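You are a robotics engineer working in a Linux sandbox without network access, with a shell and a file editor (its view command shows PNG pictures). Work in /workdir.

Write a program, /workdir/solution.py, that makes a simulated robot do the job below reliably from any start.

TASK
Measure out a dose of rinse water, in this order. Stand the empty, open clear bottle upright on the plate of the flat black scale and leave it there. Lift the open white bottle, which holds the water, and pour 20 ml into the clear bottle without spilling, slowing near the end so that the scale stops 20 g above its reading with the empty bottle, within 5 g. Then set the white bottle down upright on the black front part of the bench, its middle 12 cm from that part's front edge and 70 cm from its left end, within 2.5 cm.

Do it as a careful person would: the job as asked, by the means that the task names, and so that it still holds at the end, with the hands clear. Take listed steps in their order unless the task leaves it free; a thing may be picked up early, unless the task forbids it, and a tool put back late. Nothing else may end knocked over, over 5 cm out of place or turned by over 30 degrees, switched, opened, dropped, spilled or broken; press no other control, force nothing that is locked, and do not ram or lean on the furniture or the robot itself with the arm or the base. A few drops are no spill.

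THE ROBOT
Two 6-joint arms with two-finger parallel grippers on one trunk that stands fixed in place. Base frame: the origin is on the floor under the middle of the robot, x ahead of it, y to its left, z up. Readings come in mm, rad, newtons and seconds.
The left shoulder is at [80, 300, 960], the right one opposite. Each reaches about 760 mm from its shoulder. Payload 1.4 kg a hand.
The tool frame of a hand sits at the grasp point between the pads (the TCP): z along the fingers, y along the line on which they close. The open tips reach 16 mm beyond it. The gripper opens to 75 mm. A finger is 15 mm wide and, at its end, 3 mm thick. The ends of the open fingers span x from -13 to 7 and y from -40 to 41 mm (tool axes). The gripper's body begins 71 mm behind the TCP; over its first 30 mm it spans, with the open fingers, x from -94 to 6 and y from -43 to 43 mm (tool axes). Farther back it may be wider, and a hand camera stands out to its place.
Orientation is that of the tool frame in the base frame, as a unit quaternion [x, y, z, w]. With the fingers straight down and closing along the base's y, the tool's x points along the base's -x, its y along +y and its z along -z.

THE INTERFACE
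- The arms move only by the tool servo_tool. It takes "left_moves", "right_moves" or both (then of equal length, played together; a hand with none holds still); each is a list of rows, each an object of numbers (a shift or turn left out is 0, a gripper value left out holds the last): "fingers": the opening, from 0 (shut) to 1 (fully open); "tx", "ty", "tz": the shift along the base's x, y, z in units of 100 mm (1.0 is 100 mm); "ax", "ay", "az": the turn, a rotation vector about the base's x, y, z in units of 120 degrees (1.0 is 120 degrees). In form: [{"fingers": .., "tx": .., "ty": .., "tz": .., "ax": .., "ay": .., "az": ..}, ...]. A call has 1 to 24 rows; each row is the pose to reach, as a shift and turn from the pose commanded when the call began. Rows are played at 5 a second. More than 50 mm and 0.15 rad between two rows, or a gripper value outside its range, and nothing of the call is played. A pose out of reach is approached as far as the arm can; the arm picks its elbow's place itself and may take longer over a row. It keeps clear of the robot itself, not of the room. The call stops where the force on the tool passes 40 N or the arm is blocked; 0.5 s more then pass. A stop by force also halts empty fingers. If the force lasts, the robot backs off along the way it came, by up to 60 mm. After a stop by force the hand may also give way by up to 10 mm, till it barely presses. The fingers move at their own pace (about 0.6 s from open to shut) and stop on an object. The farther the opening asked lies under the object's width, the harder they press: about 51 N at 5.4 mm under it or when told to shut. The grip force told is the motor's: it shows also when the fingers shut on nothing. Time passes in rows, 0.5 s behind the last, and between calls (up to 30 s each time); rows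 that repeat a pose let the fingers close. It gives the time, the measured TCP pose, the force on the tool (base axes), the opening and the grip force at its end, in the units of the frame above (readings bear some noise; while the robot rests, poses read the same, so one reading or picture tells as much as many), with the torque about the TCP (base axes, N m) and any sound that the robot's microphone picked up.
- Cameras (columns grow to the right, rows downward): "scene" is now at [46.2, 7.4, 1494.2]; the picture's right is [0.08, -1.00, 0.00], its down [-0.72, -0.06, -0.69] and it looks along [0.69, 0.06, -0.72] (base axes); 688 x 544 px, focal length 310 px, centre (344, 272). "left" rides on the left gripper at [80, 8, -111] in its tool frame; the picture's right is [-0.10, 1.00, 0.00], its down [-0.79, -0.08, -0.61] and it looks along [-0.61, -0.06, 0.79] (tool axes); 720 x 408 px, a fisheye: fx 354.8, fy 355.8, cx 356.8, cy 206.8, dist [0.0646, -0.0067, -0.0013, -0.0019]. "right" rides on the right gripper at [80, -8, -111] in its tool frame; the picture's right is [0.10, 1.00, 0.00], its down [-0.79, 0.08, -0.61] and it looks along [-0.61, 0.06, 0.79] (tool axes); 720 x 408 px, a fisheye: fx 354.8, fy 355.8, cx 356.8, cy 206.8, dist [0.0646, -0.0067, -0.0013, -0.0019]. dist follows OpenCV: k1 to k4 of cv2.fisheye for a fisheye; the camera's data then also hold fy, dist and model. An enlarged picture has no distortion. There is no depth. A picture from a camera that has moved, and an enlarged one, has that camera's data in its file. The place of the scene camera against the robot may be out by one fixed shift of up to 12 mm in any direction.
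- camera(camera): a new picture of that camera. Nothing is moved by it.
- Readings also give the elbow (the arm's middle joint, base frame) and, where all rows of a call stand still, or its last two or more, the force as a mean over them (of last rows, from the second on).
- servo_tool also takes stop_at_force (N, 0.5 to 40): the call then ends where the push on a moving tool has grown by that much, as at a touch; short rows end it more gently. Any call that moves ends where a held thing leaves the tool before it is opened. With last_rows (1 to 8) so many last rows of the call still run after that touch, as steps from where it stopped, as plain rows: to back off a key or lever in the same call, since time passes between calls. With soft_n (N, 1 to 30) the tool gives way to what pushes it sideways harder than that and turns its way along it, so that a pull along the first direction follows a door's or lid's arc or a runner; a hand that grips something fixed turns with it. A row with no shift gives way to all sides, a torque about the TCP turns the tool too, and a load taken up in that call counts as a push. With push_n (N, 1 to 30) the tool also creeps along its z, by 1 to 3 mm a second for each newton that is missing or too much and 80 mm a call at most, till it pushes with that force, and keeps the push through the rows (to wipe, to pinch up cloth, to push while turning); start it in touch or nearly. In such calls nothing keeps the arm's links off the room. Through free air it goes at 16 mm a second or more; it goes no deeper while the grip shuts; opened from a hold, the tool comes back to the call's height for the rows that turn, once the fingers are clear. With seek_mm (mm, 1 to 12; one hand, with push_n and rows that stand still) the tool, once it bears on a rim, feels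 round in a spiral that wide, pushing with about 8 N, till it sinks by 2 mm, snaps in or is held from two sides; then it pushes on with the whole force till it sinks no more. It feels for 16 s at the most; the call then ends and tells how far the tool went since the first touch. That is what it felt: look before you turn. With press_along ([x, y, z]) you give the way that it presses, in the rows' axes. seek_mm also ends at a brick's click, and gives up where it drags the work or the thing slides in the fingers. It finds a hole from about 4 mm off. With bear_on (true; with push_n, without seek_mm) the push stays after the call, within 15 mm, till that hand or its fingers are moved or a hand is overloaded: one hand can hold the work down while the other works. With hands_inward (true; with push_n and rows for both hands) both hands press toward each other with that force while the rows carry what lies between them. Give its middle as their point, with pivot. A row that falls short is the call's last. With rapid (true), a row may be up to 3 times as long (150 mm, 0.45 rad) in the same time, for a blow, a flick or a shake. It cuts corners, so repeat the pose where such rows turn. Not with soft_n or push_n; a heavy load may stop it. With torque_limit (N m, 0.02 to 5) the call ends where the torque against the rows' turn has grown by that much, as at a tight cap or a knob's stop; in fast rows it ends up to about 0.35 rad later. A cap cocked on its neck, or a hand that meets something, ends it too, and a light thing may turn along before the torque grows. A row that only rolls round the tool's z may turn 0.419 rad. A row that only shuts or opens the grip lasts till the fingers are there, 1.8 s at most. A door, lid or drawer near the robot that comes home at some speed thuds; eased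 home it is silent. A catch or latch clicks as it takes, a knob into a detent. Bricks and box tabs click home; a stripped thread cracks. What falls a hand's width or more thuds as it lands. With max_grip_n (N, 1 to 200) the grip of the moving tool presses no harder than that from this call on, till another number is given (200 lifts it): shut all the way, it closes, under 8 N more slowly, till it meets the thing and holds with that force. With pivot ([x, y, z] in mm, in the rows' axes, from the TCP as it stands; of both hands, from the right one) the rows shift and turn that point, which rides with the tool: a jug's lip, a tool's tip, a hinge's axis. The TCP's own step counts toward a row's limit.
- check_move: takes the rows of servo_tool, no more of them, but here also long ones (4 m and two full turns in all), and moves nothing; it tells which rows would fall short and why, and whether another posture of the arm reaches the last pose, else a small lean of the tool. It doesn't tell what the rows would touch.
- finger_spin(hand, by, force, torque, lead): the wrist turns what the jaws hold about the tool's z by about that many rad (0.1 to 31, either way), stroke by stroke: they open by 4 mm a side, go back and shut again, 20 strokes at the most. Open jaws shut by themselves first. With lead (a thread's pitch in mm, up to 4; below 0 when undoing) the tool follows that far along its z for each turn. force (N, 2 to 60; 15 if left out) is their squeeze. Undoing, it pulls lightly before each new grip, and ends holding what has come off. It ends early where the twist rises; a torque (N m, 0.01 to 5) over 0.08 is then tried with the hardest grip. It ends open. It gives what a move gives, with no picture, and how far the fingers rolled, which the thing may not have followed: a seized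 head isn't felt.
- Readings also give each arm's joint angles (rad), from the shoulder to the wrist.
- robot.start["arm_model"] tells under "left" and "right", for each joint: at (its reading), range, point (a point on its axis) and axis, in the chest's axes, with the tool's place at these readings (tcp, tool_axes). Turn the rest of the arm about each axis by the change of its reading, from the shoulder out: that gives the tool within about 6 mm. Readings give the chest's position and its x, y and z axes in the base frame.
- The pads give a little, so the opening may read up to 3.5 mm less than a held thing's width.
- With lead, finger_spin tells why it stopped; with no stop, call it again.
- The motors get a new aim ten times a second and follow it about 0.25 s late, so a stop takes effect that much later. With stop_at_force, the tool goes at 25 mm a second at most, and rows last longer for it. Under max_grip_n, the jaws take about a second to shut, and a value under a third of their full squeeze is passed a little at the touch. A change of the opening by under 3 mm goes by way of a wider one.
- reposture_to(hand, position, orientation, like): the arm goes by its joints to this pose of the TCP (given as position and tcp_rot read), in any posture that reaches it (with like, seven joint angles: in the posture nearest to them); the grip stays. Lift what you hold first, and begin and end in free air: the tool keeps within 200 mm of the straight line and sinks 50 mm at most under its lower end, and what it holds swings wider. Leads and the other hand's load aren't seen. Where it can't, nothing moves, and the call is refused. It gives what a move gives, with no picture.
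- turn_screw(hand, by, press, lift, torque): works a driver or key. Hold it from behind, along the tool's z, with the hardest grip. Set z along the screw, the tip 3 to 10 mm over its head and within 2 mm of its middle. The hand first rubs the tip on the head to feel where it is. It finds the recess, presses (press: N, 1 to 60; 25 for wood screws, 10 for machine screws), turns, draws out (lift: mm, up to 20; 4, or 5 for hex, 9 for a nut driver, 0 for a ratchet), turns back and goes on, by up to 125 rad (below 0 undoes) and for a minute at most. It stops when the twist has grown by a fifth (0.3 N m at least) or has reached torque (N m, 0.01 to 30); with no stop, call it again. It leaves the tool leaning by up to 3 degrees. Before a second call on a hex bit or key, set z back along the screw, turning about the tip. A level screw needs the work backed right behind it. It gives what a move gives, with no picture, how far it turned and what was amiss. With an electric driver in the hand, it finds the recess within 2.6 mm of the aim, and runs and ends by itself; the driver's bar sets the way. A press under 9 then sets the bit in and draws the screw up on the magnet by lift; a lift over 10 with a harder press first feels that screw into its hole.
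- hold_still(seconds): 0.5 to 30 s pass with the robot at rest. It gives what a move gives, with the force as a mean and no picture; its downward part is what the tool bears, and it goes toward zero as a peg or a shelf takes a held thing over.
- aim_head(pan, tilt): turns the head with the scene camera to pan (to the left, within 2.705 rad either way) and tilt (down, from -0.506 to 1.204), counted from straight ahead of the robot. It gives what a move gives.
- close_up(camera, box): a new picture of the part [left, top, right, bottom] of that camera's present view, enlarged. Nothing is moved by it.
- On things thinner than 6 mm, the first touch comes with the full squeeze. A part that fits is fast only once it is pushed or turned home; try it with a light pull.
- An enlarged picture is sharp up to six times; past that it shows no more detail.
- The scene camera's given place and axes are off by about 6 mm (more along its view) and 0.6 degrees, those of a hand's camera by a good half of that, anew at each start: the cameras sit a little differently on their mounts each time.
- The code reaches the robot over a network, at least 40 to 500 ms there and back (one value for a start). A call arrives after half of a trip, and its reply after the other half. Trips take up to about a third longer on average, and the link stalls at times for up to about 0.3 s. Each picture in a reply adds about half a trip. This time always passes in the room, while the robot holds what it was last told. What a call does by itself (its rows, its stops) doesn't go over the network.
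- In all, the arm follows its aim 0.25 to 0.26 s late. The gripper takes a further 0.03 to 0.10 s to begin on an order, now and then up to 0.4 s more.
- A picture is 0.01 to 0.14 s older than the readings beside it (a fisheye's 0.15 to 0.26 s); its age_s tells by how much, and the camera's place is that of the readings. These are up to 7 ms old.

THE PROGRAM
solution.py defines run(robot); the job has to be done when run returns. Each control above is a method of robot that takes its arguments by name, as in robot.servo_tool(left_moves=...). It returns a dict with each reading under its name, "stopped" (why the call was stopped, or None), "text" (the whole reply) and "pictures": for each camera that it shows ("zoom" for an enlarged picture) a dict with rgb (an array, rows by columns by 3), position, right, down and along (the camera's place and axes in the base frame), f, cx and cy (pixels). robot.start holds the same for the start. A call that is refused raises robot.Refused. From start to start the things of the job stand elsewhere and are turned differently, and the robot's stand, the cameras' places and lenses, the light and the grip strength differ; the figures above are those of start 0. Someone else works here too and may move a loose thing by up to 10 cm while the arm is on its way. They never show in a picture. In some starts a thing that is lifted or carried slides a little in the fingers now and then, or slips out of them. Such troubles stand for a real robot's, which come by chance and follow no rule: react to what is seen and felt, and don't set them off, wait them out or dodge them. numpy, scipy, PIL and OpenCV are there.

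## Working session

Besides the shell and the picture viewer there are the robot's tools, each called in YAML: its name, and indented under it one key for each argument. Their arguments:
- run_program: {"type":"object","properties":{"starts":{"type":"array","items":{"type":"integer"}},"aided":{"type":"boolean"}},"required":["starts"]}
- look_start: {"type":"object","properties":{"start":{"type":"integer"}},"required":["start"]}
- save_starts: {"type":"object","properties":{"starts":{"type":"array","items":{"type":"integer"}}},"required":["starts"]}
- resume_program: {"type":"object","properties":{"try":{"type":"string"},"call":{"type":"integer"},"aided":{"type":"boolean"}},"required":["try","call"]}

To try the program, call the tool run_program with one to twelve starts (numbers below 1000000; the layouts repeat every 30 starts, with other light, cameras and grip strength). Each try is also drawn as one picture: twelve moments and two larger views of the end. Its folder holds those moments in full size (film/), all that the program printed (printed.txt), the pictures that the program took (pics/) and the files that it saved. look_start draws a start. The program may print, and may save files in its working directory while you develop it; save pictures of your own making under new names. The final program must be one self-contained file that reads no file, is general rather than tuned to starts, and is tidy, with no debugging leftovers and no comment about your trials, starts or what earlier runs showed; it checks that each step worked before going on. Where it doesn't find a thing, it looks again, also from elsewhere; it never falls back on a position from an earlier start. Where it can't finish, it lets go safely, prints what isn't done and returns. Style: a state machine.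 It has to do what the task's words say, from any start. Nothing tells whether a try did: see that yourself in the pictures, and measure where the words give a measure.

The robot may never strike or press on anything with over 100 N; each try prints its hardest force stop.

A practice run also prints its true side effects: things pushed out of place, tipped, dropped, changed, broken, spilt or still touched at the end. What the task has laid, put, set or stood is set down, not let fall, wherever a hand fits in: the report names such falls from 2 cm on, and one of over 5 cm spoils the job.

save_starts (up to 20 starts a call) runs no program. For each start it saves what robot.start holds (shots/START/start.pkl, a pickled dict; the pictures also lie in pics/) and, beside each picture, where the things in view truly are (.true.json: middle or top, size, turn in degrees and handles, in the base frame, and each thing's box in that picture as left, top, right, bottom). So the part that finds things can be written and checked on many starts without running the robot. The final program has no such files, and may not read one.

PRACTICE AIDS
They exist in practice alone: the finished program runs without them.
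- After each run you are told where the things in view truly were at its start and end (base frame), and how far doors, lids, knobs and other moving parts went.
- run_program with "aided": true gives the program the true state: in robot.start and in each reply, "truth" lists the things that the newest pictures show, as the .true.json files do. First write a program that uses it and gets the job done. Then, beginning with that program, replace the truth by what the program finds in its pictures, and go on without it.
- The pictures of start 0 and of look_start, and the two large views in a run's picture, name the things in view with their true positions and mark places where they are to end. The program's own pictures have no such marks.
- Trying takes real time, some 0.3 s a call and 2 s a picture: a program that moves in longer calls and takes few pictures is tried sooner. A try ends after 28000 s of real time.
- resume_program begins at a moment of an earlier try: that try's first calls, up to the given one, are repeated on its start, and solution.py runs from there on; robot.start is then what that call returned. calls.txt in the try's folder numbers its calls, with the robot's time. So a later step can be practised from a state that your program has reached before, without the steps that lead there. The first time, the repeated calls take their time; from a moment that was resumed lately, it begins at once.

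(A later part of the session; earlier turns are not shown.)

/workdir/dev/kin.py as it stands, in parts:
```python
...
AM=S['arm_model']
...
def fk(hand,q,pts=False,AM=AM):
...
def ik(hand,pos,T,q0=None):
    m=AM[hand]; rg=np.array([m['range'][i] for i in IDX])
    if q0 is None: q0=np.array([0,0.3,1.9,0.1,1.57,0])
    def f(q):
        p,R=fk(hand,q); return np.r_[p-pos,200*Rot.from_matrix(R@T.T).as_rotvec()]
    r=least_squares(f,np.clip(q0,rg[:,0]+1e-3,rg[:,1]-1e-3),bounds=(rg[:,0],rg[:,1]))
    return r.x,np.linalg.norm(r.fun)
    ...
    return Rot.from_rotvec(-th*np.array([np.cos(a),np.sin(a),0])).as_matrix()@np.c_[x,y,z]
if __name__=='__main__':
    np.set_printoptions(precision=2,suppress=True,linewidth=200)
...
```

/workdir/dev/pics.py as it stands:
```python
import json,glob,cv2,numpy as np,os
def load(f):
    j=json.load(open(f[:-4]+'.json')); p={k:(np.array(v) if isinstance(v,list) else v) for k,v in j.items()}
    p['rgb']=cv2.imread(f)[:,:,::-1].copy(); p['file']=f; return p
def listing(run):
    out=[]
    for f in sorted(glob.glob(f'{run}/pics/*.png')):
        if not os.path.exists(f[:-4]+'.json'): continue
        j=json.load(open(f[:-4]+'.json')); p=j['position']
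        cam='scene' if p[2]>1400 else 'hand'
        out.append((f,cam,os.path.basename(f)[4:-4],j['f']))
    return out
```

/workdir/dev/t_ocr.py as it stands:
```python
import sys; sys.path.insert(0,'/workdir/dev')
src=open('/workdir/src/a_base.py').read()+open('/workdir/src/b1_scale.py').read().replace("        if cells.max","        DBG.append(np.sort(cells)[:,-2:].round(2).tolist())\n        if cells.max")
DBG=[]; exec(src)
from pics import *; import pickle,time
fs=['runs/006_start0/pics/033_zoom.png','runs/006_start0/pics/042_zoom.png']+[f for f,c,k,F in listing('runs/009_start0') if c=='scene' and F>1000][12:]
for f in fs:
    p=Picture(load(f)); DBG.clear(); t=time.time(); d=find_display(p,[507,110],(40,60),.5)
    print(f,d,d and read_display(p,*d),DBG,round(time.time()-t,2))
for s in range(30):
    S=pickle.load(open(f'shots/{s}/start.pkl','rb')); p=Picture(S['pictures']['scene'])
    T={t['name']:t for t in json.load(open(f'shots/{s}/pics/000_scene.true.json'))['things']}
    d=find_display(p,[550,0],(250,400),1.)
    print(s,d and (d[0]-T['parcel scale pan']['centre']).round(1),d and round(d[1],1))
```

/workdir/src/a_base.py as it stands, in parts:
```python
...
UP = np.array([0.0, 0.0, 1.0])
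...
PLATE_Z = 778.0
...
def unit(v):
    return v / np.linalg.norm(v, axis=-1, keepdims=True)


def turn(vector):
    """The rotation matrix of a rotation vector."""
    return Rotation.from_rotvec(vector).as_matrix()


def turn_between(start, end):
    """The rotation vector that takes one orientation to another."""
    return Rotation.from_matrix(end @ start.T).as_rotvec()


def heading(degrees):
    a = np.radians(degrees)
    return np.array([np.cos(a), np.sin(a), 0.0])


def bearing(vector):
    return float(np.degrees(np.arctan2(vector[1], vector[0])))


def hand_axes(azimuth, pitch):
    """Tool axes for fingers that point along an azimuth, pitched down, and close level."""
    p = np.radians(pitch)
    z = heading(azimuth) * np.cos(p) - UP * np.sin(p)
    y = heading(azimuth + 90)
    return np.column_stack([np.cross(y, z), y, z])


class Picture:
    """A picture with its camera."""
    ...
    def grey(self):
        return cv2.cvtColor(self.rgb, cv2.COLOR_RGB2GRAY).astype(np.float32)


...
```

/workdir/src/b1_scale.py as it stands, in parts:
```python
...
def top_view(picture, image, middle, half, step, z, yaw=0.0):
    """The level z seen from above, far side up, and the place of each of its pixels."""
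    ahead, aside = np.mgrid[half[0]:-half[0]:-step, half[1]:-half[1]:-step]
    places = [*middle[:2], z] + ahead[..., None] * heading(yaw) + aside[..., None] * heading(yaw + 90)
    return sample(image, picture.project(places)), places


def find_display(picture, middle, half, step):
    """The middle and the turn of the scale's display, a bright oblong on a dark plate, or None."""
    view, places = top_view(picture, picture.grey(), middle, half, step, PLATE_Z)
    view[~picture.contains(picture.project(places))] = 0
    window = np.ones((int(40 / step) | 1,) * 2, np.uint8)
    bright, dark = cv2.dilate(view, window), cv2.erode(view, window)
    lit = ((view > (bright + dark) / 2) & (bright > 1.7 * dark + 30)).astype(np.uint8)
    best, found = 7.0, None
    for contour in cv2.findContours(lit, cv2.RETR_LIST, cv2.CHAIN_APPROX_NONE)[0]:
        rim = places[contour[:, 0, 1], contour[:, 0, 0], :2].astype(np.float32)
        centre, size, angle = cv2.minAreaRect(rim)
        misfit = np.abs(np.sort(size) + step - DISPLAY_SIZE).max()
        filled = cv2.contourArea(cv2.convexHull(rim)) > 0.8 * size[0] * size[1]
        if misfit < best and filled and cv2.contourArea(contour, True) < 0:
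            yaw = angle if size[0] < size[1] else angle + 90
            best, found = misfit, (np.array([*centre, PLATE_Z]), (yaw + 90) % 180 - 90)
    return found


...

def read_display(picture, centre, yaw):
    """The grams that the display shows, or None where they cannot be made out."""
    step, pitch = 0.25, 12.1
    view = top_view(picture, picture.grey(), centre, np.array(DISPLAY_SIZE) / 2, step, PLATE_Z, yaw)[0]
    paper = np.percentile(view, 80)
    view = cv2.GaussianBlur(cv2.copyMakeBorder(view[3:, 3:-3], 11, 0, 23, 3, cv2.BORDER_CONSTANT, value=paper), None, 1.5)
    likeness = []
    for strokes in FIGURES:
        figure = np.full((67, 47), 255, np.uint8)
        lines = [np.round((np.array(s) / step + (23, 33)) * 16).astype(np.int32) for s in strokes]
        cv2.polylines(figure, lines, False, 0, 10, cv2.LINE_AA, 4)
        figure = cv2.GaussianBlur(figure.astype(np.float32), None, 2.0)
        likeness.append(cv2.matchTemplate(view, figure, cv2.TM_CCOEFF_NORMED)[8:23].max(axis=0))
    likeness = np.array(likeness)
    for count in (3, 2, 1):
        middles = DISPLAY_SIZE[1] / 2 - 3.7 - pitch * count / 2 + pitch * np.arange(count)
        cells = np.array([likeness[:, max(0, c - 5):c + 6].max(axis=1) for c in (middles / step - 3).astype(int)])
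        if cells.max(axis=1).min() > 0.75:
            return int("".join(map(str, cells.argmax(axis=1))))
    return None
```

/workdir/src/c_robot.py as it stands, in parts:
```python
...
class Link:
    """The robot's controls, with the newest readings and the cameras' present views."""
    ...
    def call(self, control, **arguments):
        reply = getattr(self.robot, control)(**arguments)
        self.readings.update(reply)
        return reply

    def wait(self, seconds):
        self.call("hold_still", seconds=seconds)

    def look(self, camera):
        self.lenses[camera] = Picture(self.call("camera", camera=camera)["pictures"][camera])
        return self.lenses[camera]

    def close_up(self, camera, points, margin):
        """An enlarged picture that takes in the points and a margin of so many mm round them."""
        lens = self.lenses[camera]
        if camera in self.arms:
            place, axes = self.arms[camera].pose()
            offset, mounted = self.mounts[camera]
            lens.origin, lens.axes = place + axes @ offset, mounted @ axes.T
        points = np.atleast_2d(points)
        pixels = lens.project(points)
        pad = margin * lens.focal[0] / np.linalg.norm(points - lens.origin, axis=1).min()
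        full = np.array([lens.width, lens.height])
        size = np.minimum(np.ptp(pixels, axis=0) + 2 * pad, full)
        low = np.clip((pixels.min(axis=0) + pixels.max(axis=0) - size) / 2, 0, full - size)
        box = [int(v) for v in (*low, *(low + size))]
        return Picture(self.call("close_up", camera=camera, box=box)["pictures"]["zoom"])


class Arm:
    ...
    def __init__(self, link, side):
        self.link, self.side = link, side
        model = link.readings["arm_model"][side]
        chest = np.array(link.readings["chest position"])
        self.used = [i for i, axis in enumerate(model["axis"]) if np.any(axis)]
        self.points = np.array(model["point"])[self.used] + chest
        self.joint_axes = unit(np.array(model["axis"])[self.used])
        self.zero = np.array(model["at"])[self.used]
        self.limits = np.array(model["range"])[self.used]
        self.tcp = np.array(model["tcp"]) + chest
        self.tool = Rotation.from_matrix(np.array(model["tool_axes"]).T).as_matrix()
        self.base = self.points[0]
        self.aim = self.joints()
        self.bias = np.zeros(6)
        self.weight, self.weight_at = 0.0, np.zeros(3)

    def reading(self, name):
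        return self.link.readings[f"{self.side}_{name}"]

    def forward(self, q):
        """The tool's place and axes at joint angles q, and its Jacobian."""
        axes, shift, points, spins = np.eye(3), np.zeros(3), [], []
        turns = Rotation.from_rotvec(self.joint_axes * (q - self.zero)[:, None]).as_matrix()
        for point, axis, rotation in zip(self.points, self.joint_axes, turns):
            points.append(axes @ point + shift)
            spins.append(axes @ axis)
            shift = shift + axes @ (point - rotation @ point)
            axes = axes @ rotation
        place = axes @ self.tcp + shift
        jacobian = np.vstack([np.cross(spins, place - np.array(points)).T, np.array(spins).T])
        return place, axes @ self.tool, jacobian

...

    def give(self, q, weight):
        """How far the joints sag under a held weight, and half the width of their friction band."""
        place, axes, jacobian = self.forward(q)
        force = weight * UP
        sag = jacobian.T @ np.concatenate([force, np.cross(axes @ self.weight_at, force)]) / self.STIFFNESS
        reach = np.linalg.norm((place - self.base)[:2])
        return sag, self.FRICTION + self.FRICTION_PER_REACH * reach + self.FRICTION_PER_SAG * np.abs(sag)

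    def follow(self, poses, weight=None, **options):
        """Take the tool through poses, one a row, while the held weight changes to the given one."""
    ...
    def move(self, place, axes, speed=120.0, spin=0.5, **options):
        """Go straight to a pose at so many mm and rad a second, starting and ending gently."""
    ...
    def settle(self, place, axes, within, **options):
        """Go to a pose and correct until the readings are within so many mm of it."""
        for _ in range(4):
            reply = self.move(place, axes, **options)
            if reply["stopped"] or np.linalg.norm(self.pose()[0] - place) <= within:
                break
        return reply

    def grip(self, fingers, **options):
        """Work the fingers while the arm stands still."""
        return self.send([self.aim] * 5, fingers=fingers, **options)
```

```bash
cd /workdir; sed -i 's/paper = np.percentile(view, 80)/paper = float(np.percentile(view, 80))/' src/b1_scale.py; python3 dev/t_ocr.py
```

```text
runs/006_start0/pics/033_zoom.png (array([506.75, 109.75, 778.  ]), 0.0) 0 [[[0.3499999940395355, 0.3700000047683716], [0.7699999809265137, 0.9800000190734863], [0.3499999940395355, 0.3799999952316284]], [[0.4300000071525574, 0.4300000071525574], [0.20000000298023224, 0.20999999344348907]], [[0.7699999809265137, 0.9800000190734863]]] 0.07
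runs/006_start0/pics/042_zoom.png (array([506.8699646 , 109.75387573, 778.        ]), -0.584625244140625) 38 [[[0.1899999976158142, 0.20000000298023224], [0.30000001192092896, 0.3700000047683716], [0.23999999463558197, 0.23999999463558197]], [[0.7699999809265137, 0.9399999976158142], [0.7900000214576721, 0.9399999976158142]]] 0.06
runs/009_start0/pics/105_zoom.png (array([506.75      , 109.99998474, 778.        ]), 0.0) 38 [[[0.18000000715255737, 0.1899999976158142], [0.3100000023841858, 0.3700000047683716], [0.2199999988079071, 0.23000000417232513]], [[0.7699999809265137, 0.949999988079071], [0.800000011920929, 0.949999988079071]]] 0.05
runs/009_start0/pics/107_zoom.png (array([506.75      , 109.99998474, 778.        ]), 0.0) 38 [[[0.18000000715255737, 0.1899999976158142], [0.3100000023841858, 0.3700000047683716], [0.2199999988079071, 0.23000000417232513]], [[0.7699999809265137, 0.949999988079071], [0.800000011920929, 0.949999988079071]]] 0.06
runs/009_start0/pics/111_zoom.png (array([506.75      , 109.99998474, 778.        ]), 0.0) 46 [[[0.2800000011920929, 0.30000001192092896], [0.33000001311302185, 0.36000001430511475], [0.17000000178813934, 0.2199999988079071]], [[0.49000000953674316, 0.9399999976158142], [0.8500000238418579, 0.949999988079071]]] 0.06
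runs/009_start0/pics/113_zoom.png (array([506.93029785, 109.9982605 , 778.        ]), -0.5509109497070312) 49 [[[0.27000001072883606, 0.2800000011920929], [0.3199999928474426, 0.36000001430511475], [0.18000000715255737, 0.20000000298023224]], [[0.44999998807907104, 0.9399999976158142], [0.7699999809265137, 0.949999988079071]]] 0.06
runs/009_start0/pics/115_zoom.png (array([506.75      , 109.99998474, 778.        ]), 0.0) 49 [[[0.2800000011920929, 0.30000001192092896], [0.3100000023841858, 0.3499999940395355], [0.18000000715255737, 0.20999999344348907]], [[0.49000000953674316, 0.9399999976158142], [0.7799999713897705, 0.949999988079071]]] 0.08
runs/009_start0/pics/118_zoom.png (array([506.75      , 109.99998474, 778.        ]), 0.0) 47 [[[0.2800000011920929, 0.3400000035762787], [0.15000000596046448, 0.17000000178813934], [0.10999999940395355, 0.20999999344348907]], [[0.5199999809265137, 0.9300000071525574], [0.6100000143051147, 0.9599999785423279]]] 0.05
runs/009_start0/pics/121_zoom.png (array([506.75      , 109.99998474, 778.        ]), 0.0) 47 [[[0.2800000011920929, 0.3400000035762787], [0.15000000596046448, 0.17000000178813934], [0.10999999940395355, 0.20999999344348907]], [[0.5199999809265137, 0.9300000071525574], [0.6100000143051147, 0.9599999785423279]]] 0.05
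runs/009_start0/pics/123_zoom.png (array([506.93029785, 109.9982605 , 778.        ]), -0.5509109497070312) 48 [[[0.27000001072883606, 0.2800000011920929], [0.3400000035762787, 0.4399999976158142], [0.23000000417232513, 0.23000000417232513]], [[0.44999998807907104, 0.9399999976158142], [0.800000011920929, 0.949999988079071]]] 0.05
runs/009_start0/pics/126_zoom.png (array([506.75      , 109.99998474, 778.        ]), 0.0) 47 [[[0.2800000011920929, 0.3400000035762787], [0.15000000596046448, 0.17000000178813934], [0.10999999940395355, 0.20999999344348907]], [[0.5199999809265137, 0.9300000071525574], [0.6100000143051147, 0.9599999785423279]]] 0.08
runs/009_start0/pics/128_zoom.png (array([506.75      , 109.99998474, 778.        ]), 0.0) 48 [[[0.2800000011920929, 0.30000001192092896], [0.3199999928474426, 0.4300000071525574], [0.2199999988079071, 0.23000000417232513]], [[0.49000000953674316, 0.9399999976158142], [0.800000011920929, 0.949999988079071]]] 0.09
runs/009_start0/pics/130_zoom.png (array([506.75      , 109.99998474, 778.        ]), 0.0) 48 [[[0.2800000011920929, 0.30000001192092896], [0.3199999928474426, 0.4300000071525574], [0.2199999988079071, 0.23000000417232513]], [[0.49000000953674316, 0.9399999976158142], [0.800000011920929, 0.949999988079071]]] 0.1
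runs/009_start0/pics/134_zoom.png (array([506.75      , 109.99998474, 778.        ]), 0.0) 48 [[[0.2800000011920929, 0.30000001192092896], [0.3199999928474426, 0.4300000071525574], [0.2199999988079071, 0.23000000417232513]], [[0.49000000953674316, 0.9399999976158142], [0.800000011920929, 0.949999988079071]]] 0.14
runs/009_start0/pics/136_zoom.png (array([506.75      , 109.99998474, 778.        ]), 0.0) 48 [[[0.2800000011920929, 0.30000001192092896], [0.3199999928474426, 0.4300000071525574], [0.2199999988079071, 0.23000000417232513]], [[0.49000000953674316, 0.9399999976158142], [0.800000011920929, 0.949999988079071]]] 0.05
runs/009_start0/pics/138_zoom.png (array([506.75      , 109.99998474, 778.        ]), 0.0) 48 [[[0.2800000011920929, 0.30000001192092896], [0.3199999928474426, 0.4300000071525574], [0.2199999988079071, 0.23000000417232513]], [[0.49000000953674316, 0.9399999976158142], [0.800000011920929, 0.949999988079071]]] 0.04
runs/009_start0/pics/140_zoom.png (array([506.75      , 109.99998474, 778.        ]), 0.0) 48 [[[0.2800000011920929, 0.30000001192092896], [0.3199999928474426, 0.4300000071525574], [0.20999999344348907, 0.23000000417232513]], [[0.49000000953674316, 0.9399999976158142], [0.800000011920929, 0.949999988079071]]] 0.05
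runs/009_start0/pics/143_zoom.png (array([506.87506104, 110.00127411, 778.        ]), -0.584625244140625) 48 [[[0.2800000011920929, 0.2800000011920929], [0.3400000035762787, 0.4300000071525574], [0.23999999463558197, 0.25]], [[0.44999998807907104, 0.9100000262260437], [0.7699999809265137, 0.9300000071525574]]] 0.06Traceback (most recent call last):
  File "/workdir/dev/t_ocr.py", line 13, in <module>
    print(s,d and (d[0]-T['parcel scale pan']['centre']).round(1),d and round(d[1],1))
                        ~~~~~~~~~~~~~~~~~~~~~^^^^^^^^^^
KeyError: 'centre'
```

```bash
cd /workdir; sed -i "s/\['centre'\]).round(1),d and/['top']).round(1),d and/" dev/t_ocr.py; python3 dev/t_ocr.py | tail -30 | tr '\n' ';'; python3 - <<'E'
import pickle
S=pickle.load(open('/workdir/shots/0/start.pkl','rb'))
print([k for k in S]); print({k:(v if k!='rgb' else v.shape) for k,v in S['pictures']['left'].items()}); print(S['arm_model']['right'])
L=pickle.load(open('/workdir/runs/009_start0/log.pkl','rb'))
for l in L[1:8]: print(l[0],{k:v for k,v in l[2].items() if k not in('truth',) and 'left' not in k},'truth' in l[2] and [t['name'] for t in l[2]['truth']])
print(L[1][2]['truth'])
E
ls runs/009_start0 runs/009_start0/pics | head -30; tail -5 runs/009_start0/calls.txt
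```

```text
0 [-111.   17.    0.] 0.0;1 [-91.  11.   0.] 0.0;2 [-95.5  -8.    0. ] 0.0;3 [-105.5   -9.5    0. ] 0.0;4 [-90.  -11.5   0. ] 0.0;5 [-94.   -8.5   0. ] 0.0;6 [-89.5  -1.    0. ] 0.0;7 [-104.   -10.5    0. ] 0.0;8 [-88.5  -6.    0. ] 0.0;9 [-103.   11.    0.] 0.0;10 [-108.    -7.5    0. ] 0.0;11 [-86.  -6.   0.] 0.0;12 [-96.8  -4.6   0. ] 1.0;13 [-87.7  -0.1   0. ] -1.1;14 [-99.5   4.5   0. ] 0.0;15 [-93.   6.   0.] 0.0;16 [-95.  -5.   0.] 0.0;17 [-101.     3.5    0. ] 0.0;18 [-104.     3.5    0. ] 0.0;19 [169.  243.5   0. ] 0.0;20 [-102.    1.    0.] 0.0;21 [-80.5   2.5   0. ] 0.0;22 [-110.5    2.     0. ] 0.0;23 [-89.5  -1.    0. ] 0.0;24 [-95.5   0.5   0. ] 0.0;25 [-107.    12.5    0. ] 0.0;26 [-91.5 -12.5   0. ] 0.0;27 [-101.    4.    0.] 0.0;28 [-112.5   -2.     0. ] 0.0;29 [-103.5    8.5    0. ] 0.0;['stopped', 'text', 'clock', 'left_position', 'left_tcp_rot', 'left_contact_force', 'left_torque', 'left_gripper_width', 'left_grasp_force', 'left_joint angles', 'left_elbow', 'right_position', 'right_tcp_rot', 'right_contact_force', 'right_torque', 'right_gripper_width', 'right_grasp_force', 'right_joint angles', 'right_elbow', 'chest position', 'chest axes', 'head pan, tilt', 'pictures', 'arm_model']
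{'position': array([ 315.2,  310.5, 1001. ]), 'right': array([0.0962, 0.9953, 0.0067]), 'down': array([ 0.7945, -0.0809,  0.6018]), 'along': array([ 0.5996, -0.0526, -0.7986]), 'f': 354.8, 'cx': 356.8, 'cy': 206.8, 'fy': 355.8, 'dist': array([ 0.0646, -0.0067, -0.0013, -0.0019]), 'model': 'fisheye', 'age_s': 0.195, 'rgb': (408, 720, 3)}
{'at': [-0.00401, 0.4674, 0.0, 1.62996, 1.04877, 1.56207, -0.00471], 'range': [[-2.58309, 3.01942], [-1.53589, 2.05949], [0.0, 0.0], [0.03491, 3.05433], [-1.53589, 1.53589], [0.03491, 3.10669], [-2.05949, 2.05949]], 'point': [[60.0, -300.0, -40.9], [80.0, -300.1, 0.0], [80.0, -300.1, 0.0], [199.0, -300.5, 235.7], [440.9, -301.5, 164.4], [480.1, -301.7, 90.2], [440.4, -301.2, 55.1]], 'axis': [[0.0, 0.0, 1.0], [0.004, 1.0, 0.0], [0.0, 0.0, 0.0], [0.004, 1.0, 0.0], [0.004, 1.0, 0.0], [-1.0, 0.004, 0.0046], [-0.0046, 0.0087, -1.0]], 'slides': [False, False, False, False, False, False, False], 'tcp': [395.8, -300.1, -75.7], 'tool_axes': [[-1.0, -0.0007, 0.0046], [-0.0006, 1.0, 0.0087], [-0.0046, 0.0087, -1.0]]}
camera {'stopped': None, 'taken': ''} ['clear spray bottle', 'parcel scale pan', 'alcohol refill bottle', 'repair bench', 'red refill cap', 'parcel scale tare button', 'parcel scale', 'large phone battery', 'white tablet', 'opened smartphone', 'black tablet', 'white phone frame', 'steel screw tray', 'red socket switch', 'main circuit board', 'spray button']
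servo_tool {'stopped': None, 'clock': 57.6, 'right_position': [631.9, -120.4, 893.2], 'right_tcp_rot': [-0.127, 0.821, 0.085, 0.55], 'right_contact_force': [2.4, -0.1, -6.0], 'right_torque': [-0.01, -0.06, 0.03], 'right_gripper_width': 67.2, 'right_grasp_force': 31.2, 'right_joint angles': [0.304, 0.674, 0.0, 1.73, -0.442, 1.569, -0.002], 'right_elbow': [236.0, -245.0, 1166.1], "right joints allow a turn about the tool's z of": [1.92, -1.92], 'chest position': [-0.1, -0.1, 960.0], 'chest axes': [[1.0, 0.0, -0.0001], [0.0, 1.0, 0.0], [0.0001, 0.0, 1.0]], 'head pan, tilt': [0.08, 0.81]} ['clear spray bottle', 'parcel scale pan', 'alcohol refill bottle', 'repair bench', 'red refill cap', 'parcel scale tare button', 'parcel scale', 'large phone battery', 'white tablet', 'opened smartphone', 'black tablet', 'white phone frame', 'steel screw tray', 'red socket switch', 'main circuit board', 'spray button']
servo_tool {'stopped': None, 'clock': 59.1, 'right_position': [631.9, -120.4, 893.2], 'right_tcp_rot': [-0.127, 0.821, 0.085, 0.55], 'right_contact_force': [3.5, 0.8, -5.1], 'right_torque': [0.03, -0.05, 0.02], 'right_gripper_width': 67.2, 'right_grasp_force': 30.8, 'right_joint angles': [0.304, 0.674, 0.0, 1.73, -0.442, 1.569, -0.002], 'right_elbow': [236.0, -245.0, 1166.1], 'chest position': [-0.0, -0.1, 960.0], 'chest axes': [[1.0, 0.0, -0.0001], [0.0, 1.0, 0.0], [0.0001, 0.0, 1.0]], 'head pan, tilt': [0.08, 0.81]} ['clear spray bottle', 'parcel scale pan', 'alcohol refill bottle', 'repair bench', 'red refill cap', 'parcel scale tare button', 'parcel scale', 'large phone battery', 'white tablet', 'opened smartphone', 'black tablet', 'white phone frame', 'steel screw tray', 'red socket switch', 'main circuit board']
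camera {'stopped': None, 'taken': ''} ['clear spray bottle', 'parcel scale pan', 'alcohol refill bottle', 'repair bench', 'red refill cap', 'parcel scale tare button', 'parcel scale', 'large phone battery', 'white tablet', 'opened smartphone', 'black tablet', 'white phone frame', 'steel screw tray', 'red socket switch', 'main circuit board']
close_up {'stopped': None, '1.84 times; it has an f, cx and cy of its own': ''} ['clear spray bottle', 'parcel scale pan', 'alcohol refill bottle', 'repair bench', 'red refill cap', 'parcel scale tare button', 'parcel scale', 'large phone battery', 'white tablet', 'opened smartphone', 'black tablet', 'white phone frame', 'steel screw tray', 'red socket switch', 'stripped brown screw', 'stripped brown screw']
servo_tool {'stopped': None, 'clock': 62.5, 'right_position': [695.6, -9.9, 920.9], 'right_tcp_rot': [-0.437, 0.703, 0.27, 0.492], 'right_contact_force': [-6.4, -1.5, -0.9], 'right_torque': [-0.03, 0.04, -0.08], 'right_gripper_width': 66.4, 'right_grasp_force': 31.2, 'right_joint angles': [0.293, 1.337, 0.0, 0.325, 0.415, 0.873, -0.396], 'right_elbow': [325.0, -220.0, 1020.9], 'right hand out of reach, approached as far as the arm can': 'row 11 (row 11: the arm is stretched; short by 10.0 mm and 0.052 rad)', "right joints allow a turn about the tool's z of": [0.0, 0.0], 'chest position': [-0.0, -0.1, 960.0], 'chest axes': [[1.0, 0.0, -0.0001], [0.0, 1.0, 0.0], [0.0001, 0.0, 1.0]], 'head pan, tilt': [0.08, 0.81]} ['clear spray bottle', 'parcel scale pan', 'alcohol refill bottle', 'repair bench', 'parcel scale tare button', 'parcel scale', 'steel screw tray', 'large phone battery', 'white tablet', 'opened smartphone', 'black tablet', 'red refill cap', 'stripped brown screw', 'stripped brown screw', 'red socket switch', 'purple wire']
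servo_tool {'stopped': None, 'clock': 63.5, 'right_position': [693.0, -10.0, 906.3], 'right_tcp_rot': [-0.45, 0.704, 0.265, 0.482], 'right_contact_force': [5.9, 2.8, -6.0], 'right_torque': [-0.06, 0.2, 0.01], 'right_gripper_width': 66.4, 'right_grasp_force': 31.6, 'right_joint angles': [0.297, 1.361, 0.0, 0.309, 0.443, 0.873, -0.436], 'right_elbow': [326.0, -219.0, 1015.2], 'right hand out of reach, approached as far as the arm can': 'row 2 (row 2: the arm is stretched; short by 4.0 mm and 0.035 rad)', "right joints allow a turn about the tool's z of": [0.0, -1.571], 'chest position': [-0.0, -0.1, 960.0], 'chest axes': [[1.0, 0.0, -0.0001], [0.0, 1.0, 0.0], [0.0001, 0.0, 1.0]], 'head pan, tilt': [0.08, 0.81]} ['clear spray bottle', 'parcel scale pan', 'alcohol refill bottle', 'repair bench', 'parcel scale tare button', 'parcel scale', 'steel screw tray', 'large phone battery', 'white tablet', 'opened smartphone', 'red refill cap', 'black tablet', 'stripped brown screw', 'stripped brown screw', 'red socket switch', 'white phone frame']
[{'name': 'clear spray bottle', 'centre': [626.0, 91.0, 868.0], 'size': [67.0, 65.0, 181.0], 'yaw': 106.0, 'tilt': 0, 'foot_top_z': [778.0, 959.0]}, {'name': 'parcel scale pan', 'top': [618.0, 93.0, 778.0], 'size': [146.0, 140.0], 'yaw': -90.0}, {'name': 'alcohol refill bottle', 'centre': [634.0, -121.0, 837.0], 'size': [68.0, 68.0, 150.0], 'yaw': 24.0, 'tilt': 5, 'foot_top_z': [759.0, 915.0]}, {'name': 'repair bench', 'top': [890.0, -40.0, 760.0], 'size': [1180.0, 860.0], 'yaw': -90.0}, {'name': 'red refill cap', 'centre': [650.0, -250.0, 768.0], 'size': [32.0, 32.0, 16.0], 'yaw': -90.0, 'tilt': 0, 'foot_top_z': [760.0, 776.0]}, {'name': 'parcel scale tare button', 'centre': [514.0, 38.0, 779.0], 'handles': [[514.0, 38.0, 781.0]], 'moves':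 'slides', 'axis': [0.0, 0.0, -1.0], 'now': -0.0, 'shut_open': [0.0, 2.0]}, {'name': 'parcel scale', 'centre': [600.0, 93.0, 769.0], 'size': [170.0, 220.0, 18.0], 'yaw': -90.0, 'tilt': 0, 'foot_top_z': [760.0, 778.0]}, {'name': 'large phone battery', 'centre': [882.0, -129.0, 783.0], 'size': [62.0, 88.0, 5.0], 'yaw': -93.0, 'tilt': 0, 'foot_top_z': [781.0, 785.0]}, {'name': 'white tablet', 'centre': [889.0, -124.0, 773.0], 'size': [109.0, 197.0, 10.0], 'yaw': -95.0, 'tilt': 0, 'foot_top_z': [768.0, 778.0]}, {'name': 'opened smartphone', 'centre': [893.0, -131.0, 782.0], 'size': [74.0, 163.0, 8.0], 'yaw': -93.0, 'tilt': 0, 'foot_top_z': [778.0, 786.0]}, {'name': 'black tablet', 'centre': [902.0, -134.0, 764.0], 'size': [118.0, 219.0, 8.0], 'yaw': -93.0, 'tilt': 0, 'foot_top_z': [760.0, 768.0]}, {'name': 'white phone frame', 'centre': [827.0, -319.0, 764.0], 'size': [69.0, 138.0, 8.0], 'yaw': -63.0, 'tilt': 0, 'foot_top_z': [760.0, 768.0]}, {'name': 'steel screw tray', 'centre': [775.0, 143.0, 766.0], 'size': [75.0, 55.0, 12.0], 'yaw': -86.0, 'tilt': 0, 'foot_top_z': [760.0, 772.0]}, {'name': 'red socket switch', 'centre': [800.0, 303.0, 798.0], 'handles': [[800.0, 304.0, 802.0]], 'moves': 'turns', 'axis': [1.0, 0.0, 0.0], 'pivot': [800.0, 303.0, 796.0], 'now': -12.0, 'shut_open': [-12.0, 12.0]}, {'name': 'main circuit board', 'centre': [841.0, -468.0, 761.0], 'size': [57.0, 55.0, 2.0], 'yaw': -91.0, 'tilt': 0, 'foot_top_z': [760.0, 762.0]}, {'name': 'spray button', 'centre': [726.0, 528.0, 776.0], 'handles': [[718.0, 526.0, 776.0]], 'moves': 'slides', 'axis': [0.96, 0.29, 0.0], 'now': -0.0, 'shut_open': [0.0, 5.0]}]
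runs/009_start0:
calls.txt
film
film.png
log.pkl
pics
printed.txt
solution.py

runs/009_start0/pics:
054_right.json
054_right.png
055_scene.json
055_scene.png
058_left.json
058_left.png
059_zoom.json
059_zoom.png
066_zoom.json
066_zoom.png
067_zoom.json
067_zoom.png
071_zoom.json
071_zoom.png
072_zoom.json
072_zoom.png
075_zoom.json
075_zoom.png
076_zoom.json
076_zoom.png
118 109.1 s close_up
119 110.4 s hold_still
120 110.5 s close_up
121 111.8 s hold_still
122 112.0 s close_up
```

```bash
cd /workdir; python3 - <<'E'
import re
s=open('src/c_robot.py').read()
s=s.replace('''        self.lenses[camera] = Picture(self.call("camera", camera=camera)["pictures"][camera])
        return self.lenses[camera]
''','''        self.lenses[camera] = self.picture(camera, self.call("camera", camera=camera)["pictures"][camera])
        return self.lenses[camera]

    def picture(self, camera, data):
        picture = Picture(data)
        if camera in self.arms:
            self.arms[camera].true_up(picture)
        return picture
''')
s=s.replace('''        return Picture(self.call("close_up", camera=camera, box=box)["pictures"]["zoom"])''','''        return self.picture(camera, self.call("close_up", camera=camera, box=box)["pictures"]["zoom"])''')
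s=s.replace('''        self.base = self.points[0]
''','''        self.skew = np.eye(3)  # how the hand is truly turned against its readings, in its own axes
        self.slip = np.zeros(3)  # how its camera truly lies against the given place, in the same axes
        self.base = self.points[0]
''')
s=s.replace("return place, axes @ self.tool, jacobian","return place, axes @ self.tool @ self.skew, jacobian")
s=s.replace('''    def give(self, q, weight):''','''    def correct(self, rotation):
        """Take note that the hand is truly turned so much from where it was believed to be."""
        axes = self.pose()[1]
        self.skew = self.skew @ axes.T @ rotation @ axes

    def true_up(self, picture):
        """Put a picture of this hand's camera where that camera truly is."""
        place, axes = self.pose()
        rotation = axes @ self.skew @ axes.T
        picture.origin = place + rotation @ (picture.origin - place) + axes @ self.slip
        picture.axes = picture.axes @ rotation.T

    def give(self, q, weight):''')
open('src/c_robot.py','w').write(s)
s=open('src/b1_scale.py').read()
s=s.replace('''        if misfit < best and filled and cv2.contourArea(contour, True) < 0:
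            yaw = angle if size[0] < size[1] else angle + 90
            best, found = misfit, (np.array([*centre, PLATE_Z]), (yaw + 90) % 180 - 90)
''','''        if misfit < best and filled:
            yaw = (angle + (90 if size[0] < size[1] else 180)) % 180 - 90
            patch = top_view(picture, grey, centre, (20, 42), 1.0, PLATE_Z, yaw)[0]
            frame = np.concatenate([patch[0], patch[-1], patch[:, 0], patch[:, -1]])
            if np.percentile(frame, 75) < 0.55 * np.median(patch[10:-10, 14:-14]):
                best, found = misfit, (np.array([*centre, PLATE_Z]), yaw)
''').replace('''    view, places = top_view(picture, picture.grey(), middle, half, step, PLATE_Z)
''','''    grey = picture.grey()
    view, places = top_view(picture, grey, middle, half, step, PLATE_Z)
''')
open('src/b1_scale.py','w').write(s)
E
python3 dev/t_ocr.py | tail -30 | tr '\n' ';'
cat > dev/x_job1.py <<'E'

# ---- aided experiment: truth steers, the pictures of the final program are taken and kept
import pickle, time
np.set_printoptions(precision=1,suppress=True,linewidth=200)
class B:
    def __init__(s,**k): s.__dict__.update(k)
CLEAR=B(name='clear spray bottle',side='left',height=181,grip=110,pitch=35,squeeze=20,weight=0.37)
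WHITE=B(name='alcohol refill bottle',side='right',height=150,grip=74,pitch=20,squeeze=35,weight=2.85)
A,TWIST,WATCH=45,27,-32
class Logged:
    def __init__(s,robot):
        s.r=robot; s.start=robot.start; s.Refused=robot.Refused; s.T={}; s.log=[]; s.tag=''; s.note('start',{},robot.start,0)
    def note(s,name,k,r,dt):
        for t in r.get('truth',[]): s.T[t['name']]=t
        d={a:v for a,v in r.items() if a not in('pictures','text','truth')}
        d['truth']={t['name']:t for t in r.get('truth',[]) if 'bottle' in t['name'] or 'scale' in t['name'] or 'bench' in t['name']}
        d['pics']={c:{**p,'rgb':cv2.imencode('.png',np.ascontiguousarray(p['rgb'][:,:,::-1]))[1].tobytes()} for c,p in r.get('pictures',{}).items()}
        with open('log.pkl','ab') as f: pickle.dump(dict(name=name,args=k,reply=d,dt=dt,tag=s.tag),f)
        odd=[(a,v) for a,v in r.items() if a not in s.start and v!='' and not any(w in a for w in('joints allow','mean force','truth'))]
        if r.get('stopped') or odd: print('   !!',name,r.get('stopped'),odd)
    def __getattr__(s,name):
        def f(**k):
            t=time.time(); r=getattr(s.r,name)(**k); s.note(name,k,r,time.time()-t); return r
        return f
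def run(robot):
    R=Logged(robot); L=Link(R); left,right=L.arms['left'],L.arms['right']; t0=time.time()
    def go(arm,p,ax,tag,within=None,**k):
        R.tag=tag; arm.settle(p,ax,within,**k) if within else arm.move(p,ax,**k)
        q,Q=arm.pose(); print(f"{L.readings['clock']:6.1f} {time.time()-t0:5.0f}",tag,q,'err',q-p,'rot',np.degrees(turn_between(ax,Q)),'bias',arm.bias*1000,'w',arm.reading('gripper_width'),arm.reading('grasp_force'))
    def foot(b):
        t=R.T[b.name]; return np.array([*t['centre'][:2],t['foot_top_z'][0]])
    def tr(b):
        t=R.T[b.name]; print('        truth',b.side,t['centre'],'tilt',t['tilt'],t['foot_top_z'])
    def park(arm):
        a=35 if arm.side=='left' else -35
        go(arm,(arm.base+290*heading(a))*[1,1,0]+1000*UP,hand_axes(a,35),'park',speed=200,spin=.7)
    def zoom(cam,f,b,margin,tag):
        R.tag=tag; return L.close_up(cam,[f,f+b.height*UP],margin)
    disp=[None]
    def grams():
        R.tag='display'; p=L.close_up('scene',disp[0][0],70); d=find_display(p,disp[0][0],(55,70),.5)
        if d is None: return None
        disp[0]=d; return read_display(p,*d)
    park(left); park(right); L.call('aim_head',pan=0.0,tilt=0.9)
    R.tag='survey'; p=L.look('scene'); disp[0]=find_display(p,[550,0],(250,400),1.); print('display',disp[0],grams())
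    R.tag='survey left'; L.close_up('scene',[[380,100,760],[720,440,940]],30)
    R.tag='survey right'; L.close_up('scene',[[420,0,760],[760,-320,910]],30)
    def take(b):
        arm=L.arms[b.side]
        for attempt in range(3):
            f=foot(b); az=bearing(f-arm.base); ax=hand_axes(az,b.pitch)
            go(arm,f+(b.grip+55)*UP-150*heading(az),hand_axes(az,b.pitch+10),'far',speed=200)
            R.tag='far'; L.look(b.side); tr(b)
            for s in(120,55,0):
                if np.linalg.norm(foot(b)-f)>8: print('MOVED',f,foot(b)); break
                go(arm,f+b.grip*UP-s*heading(az),ax,f's{s}',within=1.5,speed=80)
                R.tag=f's{s}'; L.look(b.side); tr(b)
            else: break
        arm.grip(0.0,max_grip_n=b.squeeze); R.tag='gripped'; L.look(b.side); tr(b)
        p,Q=arm.pose(); f=foot(b); b.foot=Q.T@(f-p); b.up=Q.T@UP; b.axes=Q; b.az=az; arm.weight_at=b.foot+60*b.up
        print('   foot in hand',f-p,arm.reading('gripper_width'))
        arm.follow([(p+UP*z,Q) for z in(0,1,2,3)],weight=b.weight)
        go(arm,p+45*UP,Q,'lift',speed=60); R.tag='lifted'; L.look(b.side); tr(b)
        return p
    def put(b,spot,az,scale):
        arm=L.arms[b.side]; ax=turn(UP*np.radians(az-b.az))@b.axes; p=spot-ax@b.foot
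        go(arm,p+27*UP,ax,'over',within=3,speed=100); R.tag='over'; L.look(b.side); tr(b)
        go(arm,p+4*UP,ax,'near',speed=30)
        for d in(-3,-7,-11):
            go(arm,p+d*UP,ax,'down',speed=15,weight=0.0); tr(b)
            if not scale: break
            g=grams(); print('   grams',g)
            if g: break
        arm.grip(1.0); R.tag='opened'; L.look(b.side); tr(b)
        q=arm.pose()[0]
        go(arm,q-50*heading(az)+10*UP,ax,'back',speed=50); tr(b)
    take(CLEAR)
    R.tag='scene holding'; L.look('scene')
    pan=np.array(R.T['parcel scale pan']['top'])
    put(CLEAR,pan+[-10,-10,0],WATCH,True)
    f=foot(CLEAR); M=f+181*UP
    go(left,M-40*UP-125*heading(WATCH),hand_axes(WATCH,42),'watch')
    R.tag='watch'; L.look('left'); zoom('left',f,CLEAR,45,'watch zoom'); tr(CLEAR); zoom('scene',f,CLEAR,60,'scene clear')
    tare=grams(); print('tare',tare)
    home=take(WHITE); b=WHITE
    f=foot(CLEAR); M=f+181*UP
    toward=heading(A+90); mouth_t=b.foot+150*b.up; corr=np.zeros(3)
    def pose(tilt,short,over):
        lean=turn(-np.radians(tilt)*heading(A))
        ax=lean@turn(UP*np.radians(TWIST*np.clip((tilt-10)/35,0,1)+A-b.az))@b.axes
        return M+over*UP-short*toward-ax@mouth_t-11*lean@toward-corr,ax
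    def meas():
        t=R.T[b.name]; q,Q=right.pose(); u=Q@b.up; hz=unit(u*[1,1,0]); tl=np.radians(t['tilt'])
        mo=np.array(t['centre'])+75*(hz*np.sin(tl)+UP*np.cos(tl)); lip=mo+11*(hz*np.cos(tl)-UP*np.sin(tl)); M2=foot(CLEAR)+181*UP
        print('        read tilt %.2f'%np.degrees(np.arccos(u[2])),'true',t['tilt'],'lip u,v,z',np.array([(lip-M2)@toward,(lip-M2)@heading(A),(lip-M2)[2]]),'corr',mo-(q+Q@mouth_t),R.T[CLEAR.name]['centre'])
        return mo-(q+Q@mouth_t)
    def lipzoom(tag):
        R.tag=tag; q,Q=right.pose(); L.close_up('left',[M-10*UP,q+Q@mouth_t+corr],25)
    go(right,*pose(0,105,30),'stage',speed=100)
    go(right,*pose(30,60,50),'t30',speed=60,spin=.3)
    go(right,*pose(55,20,42),'t55',speed=60,spin=.25); lipzoom('lip'); corr=meas(); zoom('left',f,CLEAR,45,'watch zoom'); print('g',grams())
    go(right,*pose(62,4,22),'t62',speed=30,spin=.15); lipzoom('lip'); corr=meas(); print('g',grams())
    go(right,*pose(67,SHORT,13),'t67',speed=20,spin=.1); lipzoom('lip'); corr=meas(); print('g',grams())
    tilt=67; last=(L.readings['clock'],0); flowing=False; got=0; n=0
    while got<17 and tilt<92 and n<70:
        n+=1
        if not flowing: tilt+=1.5 if tilt<72 else 0.5; go(right,*pose(tilt,SHORT,np.interp(tilt,[67,73],[13,OVER])),f't{tilt}',speed=20,spin=.1)
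        else: L.wait(.5)
        g=grams(); now=L.readings['clock']; c=meas()
        if tilt<74: corr=c
        if g is None: print('unread'); continue
        flowing=g-tare>got and g-tare>1; got=max(got,g-tare); print(f'{now:6.1f}   GRAMS',g-tare)
        if n%3==0 or flowing and n%2==0: lipzoom('lip')
    go(right,*pose(tilt-6,SHORT,OVER+4),'cut',speed=40,spin=.5); print('GRAMS',grams(),tare); lipzoom('lip cut')
    for i in range(2): L.wait(1.); print('GRAMS',grams())
    go(right,*pose(55,10,35),'t55',speed=40,spin=.25)
    go(right,*pose(30,60,50),'t30',speed=60,spin=.3)
    go(right,*pose(0,105,30),'stage',speed=60,spin=.3); zoom('left',f,CLEAR,45,'watch zoom'); print('GRAMS',grams())
    t=R.T['repair bench']['top']; goal=np.array([t[0]-330,t[1]-100,760.]); az=bearing(goal-right.base)
    go(right,goal+(b.grip+80)*UP,turn(UP*np.radians(az-b.az))@b.axes,'carry',speed=100)
    put(WHITE,goal,az,False)
    go(right,right.pose()[0]-70*heading(az)+60*UP,hand_axes(az,25),'away'); park(right); park(left)
    R.tag='end'; L.look('scene'); zoom('scene',goal,WHITE,80,'end white'); print('GRAMS',grams()); tr(WHITE); print('goal',goal)
SHORT,OVER=0,6
E
cat > dev/mock.py <<'E'
import sys,pickle,json,numpy as np,os,io,contextlib
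sys.path.insert(0,'/workdir/dev')
from kin import fk,ik
import kin
from scipy.spatial.transform import Rotation as Rot
class Mock:
    class Refused(Exception): pass
    def __init__(s,n):
        s.start=pickle.load(open(f'/workdir/shots/{n}/start.pkl','rb')); s.T={}
        for t in json.load(open(f'/workdir/shots/{n}/pics/000_scene.true.json'))['things']: s.T[t['name']]=t
        s.start['truth']=list(s.T.values()); s.AM=s.start['arm_model']; s.clock=0; s.held={}; s.worst={}
        s.q={h:np.array(s.start[h+'_joint angles'])[kin.IDX] for h in('left','right')}; s.w={'left':75,'right':75}
    def rep(s,**k):
        r=dict(stopped=None,clock=s.clock,pictures={},**k)
        for h in s.q:
            p,R=fk(h,s.q[h],AM=s.AM); q=s.q[h]
            r.update({h+'_position':p,h+'_joint angles':list(np.insert(q,2,0)),h+'_gripper_width':s.w[h],h+'_grasp_force':0})
            if h in s.held:
                n,c,u=s.held[h]; t=dict(s.T[n]); t['centre']=list(p+R@c); t['tilt']=np.degrees(np.arccos(min(1,(R@u)[2]))); t['foot_top_z']=[t['centre'][2]-t['size'][2]/2,0]; s.T[n]=t
        r['truth']=list(s.T.values()); return r
    def servo_tool(s,left_moves=None,right_moves=None,**k):
        for h,rows in(('left',left_moves),('right',right_moves)):
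            if not rows: continue
            assert 1<=len(rows)<=24
            p,R=fk(h,s.q[h],AM=s.AM); a,A=p,R; kin.AM.update(s.AM)
            for r in rows:
                b=p+100*np.array([r.get(x,0) for x in('tx','ty','tz')]); Bm=Rot.from_rotvec(np.radians(120)*np.array([r.get(x,0) for x in('ax','ay','az')])).as_matrix()@R
                assert np.linalg.norm(b-a)<50 and Rot.from_matrix(Bm@A.T).magnitude()<.15
                a,A=b,Bm
            s.q[h],e=ik(h,a,A,s.q[h]); s.clock+=.2*len(rows)+.5
            if e>1: print('MOCK out of reach',e)
            s.worst[h]=min(s.worst.get(h,9),s.q[h][2])
            f=rows[-1].get('fingers')
            if f==0:
                n='clear spray bottle' if h=='left' else 'alcohol refill bottle'; s.w[h]=66; s.held[h]=(n,A.T@(s.T[n]['centre']-a),A.T@[0,0,1.])
            elif f==1: s.w[h]=75; s.held.pop(h,None)
        return s.rep()
    def hold_still(s,seconds): s.clock+=seconds; return s.rep()
    def aim_head(s,**k): return s.rep()
    def camera(s,camera): r=s.rep(); r['pictures']={camera:s.start['pictures'][camera]}; return r
    def close_up(s,camera,box):
        H,W=s.start['pictures'][camera]['rgb'].shape[:2]; assert 0<=box[0]<box[2]<=W and 0<=box[1]<box[3]<=H,box
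        r=s.rep(); r['pictures']={'zoom':s.start['pictures'][camera]}; return r
if __name__=='__main__':
    os.makedirs('/tmp/m',exist_ok=True); os.chdir('/tmp/m')
    for n in map(int,sys.argv[1:]):
        if os.path.exists('log.pkl'): os.remove('log.pkl')
        g={}; exec(open('/workdir/solution.py').read(),g); m=Mock(n); g['read_display']=lambda *a:38+int(max(0,m.T['alcohol refill bottle']['tilt']-76)*8)
        g['Logged'].note=lambda s,name,k,r,dt:s.T.update({t['name']:t for t in r['truth']})
        out=io.StringIO()
        try:
            with contextlib.redirect_stdout(out): g['run'](m)
            print(n,'ok',m.worst,m.clock)
        except Exception as e:
            print(n,'FAIL',repr(e),out.getvalue().splitlines()[-1:])
            if len(sys.argv)==2: raise
        if len(sys.argv)==2: print(out.getvalue())
E
cat src/a_base.py src/b1_scale.py src/c_robot.py dev/x_job1.py > solution.py; time python3 dev/mock.py 8 | cut -c1-170 | head -120
```

```text
0 [-111.   17.    0.] 0.0;1 [-91.  11.   0.] 0.0;2 [-95.5  -8.    0. ] 0.0;3 [-105.5   -9.5    0. ] 0.0;4 [-90.  -11.5   0. ] 0.0;5 [-94.   -8.5   0. ] 0.0;6 [-89.5  -1.    0. ] 0.0;7 [-104.   -10.5    0. ] 0.0;8 [-88.5  -6.    0. ] 0.0;9 [-103.   11.    0.] 0.0;10 [-108.    -7.5    0. ] 0.0;11 [-86.  -6.   0.] 0.0;12 [-96.8  -4.6   0. ] 1.0;13 [-87.7  -0.1   0. ] -1.1;14 [-99.5   4.5   0. ] 0.0;15 [-93.   6.   0.] 0.0;16 [-95.  -5.   0.] 0.0;17 [-101.     3.5    0. ] 0.0;18 [-104.     3.5    0. ] 0.0;19 [-90.5   2.5   0. ] 0.0;20 [-102.    1.    0.] 0.0;21 [-80.5   2.5   0. ] 0.0;22 [-110.5    2.     0. ] 0.0;23 [-89.5  -1.    0. ] 0.0;24 [-95.5   0.5   0. ] 0.0;25 [-107.    12.5    0. ] 0.0;26 [-91.5 -12.5   0. ] 0.0;27 [-101.    4.    0.] 0.0;28 [-112.5   -2.     0. ] 0.0;29 [-103.5    8.5    0. ] 0.0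;8 FAIL Trouble('the right arm cannot reach [737. -26. 926.]') ['        truth right [np.float64(699.4950477617484), np.float64(-91.66877645500468), np.float64(896.8061821Traceback (most recent call last):
  File "/workdir/dev/mock.py", line 52, in <module>
    with contextlib.redirect_stdout(out): g['run'](m)
                                          ~~~~~~~~^^^
  File "<string>", line 483, in run
  File "<string>", line 412, in go
  File "<string>", line 371, in move
  File "<string>", line 323, in follow
Trouble: the right arm cannot reach [737. -26. 926.]

real	0m5.029s
user	0m2.593s
sys	0m0.234s
```

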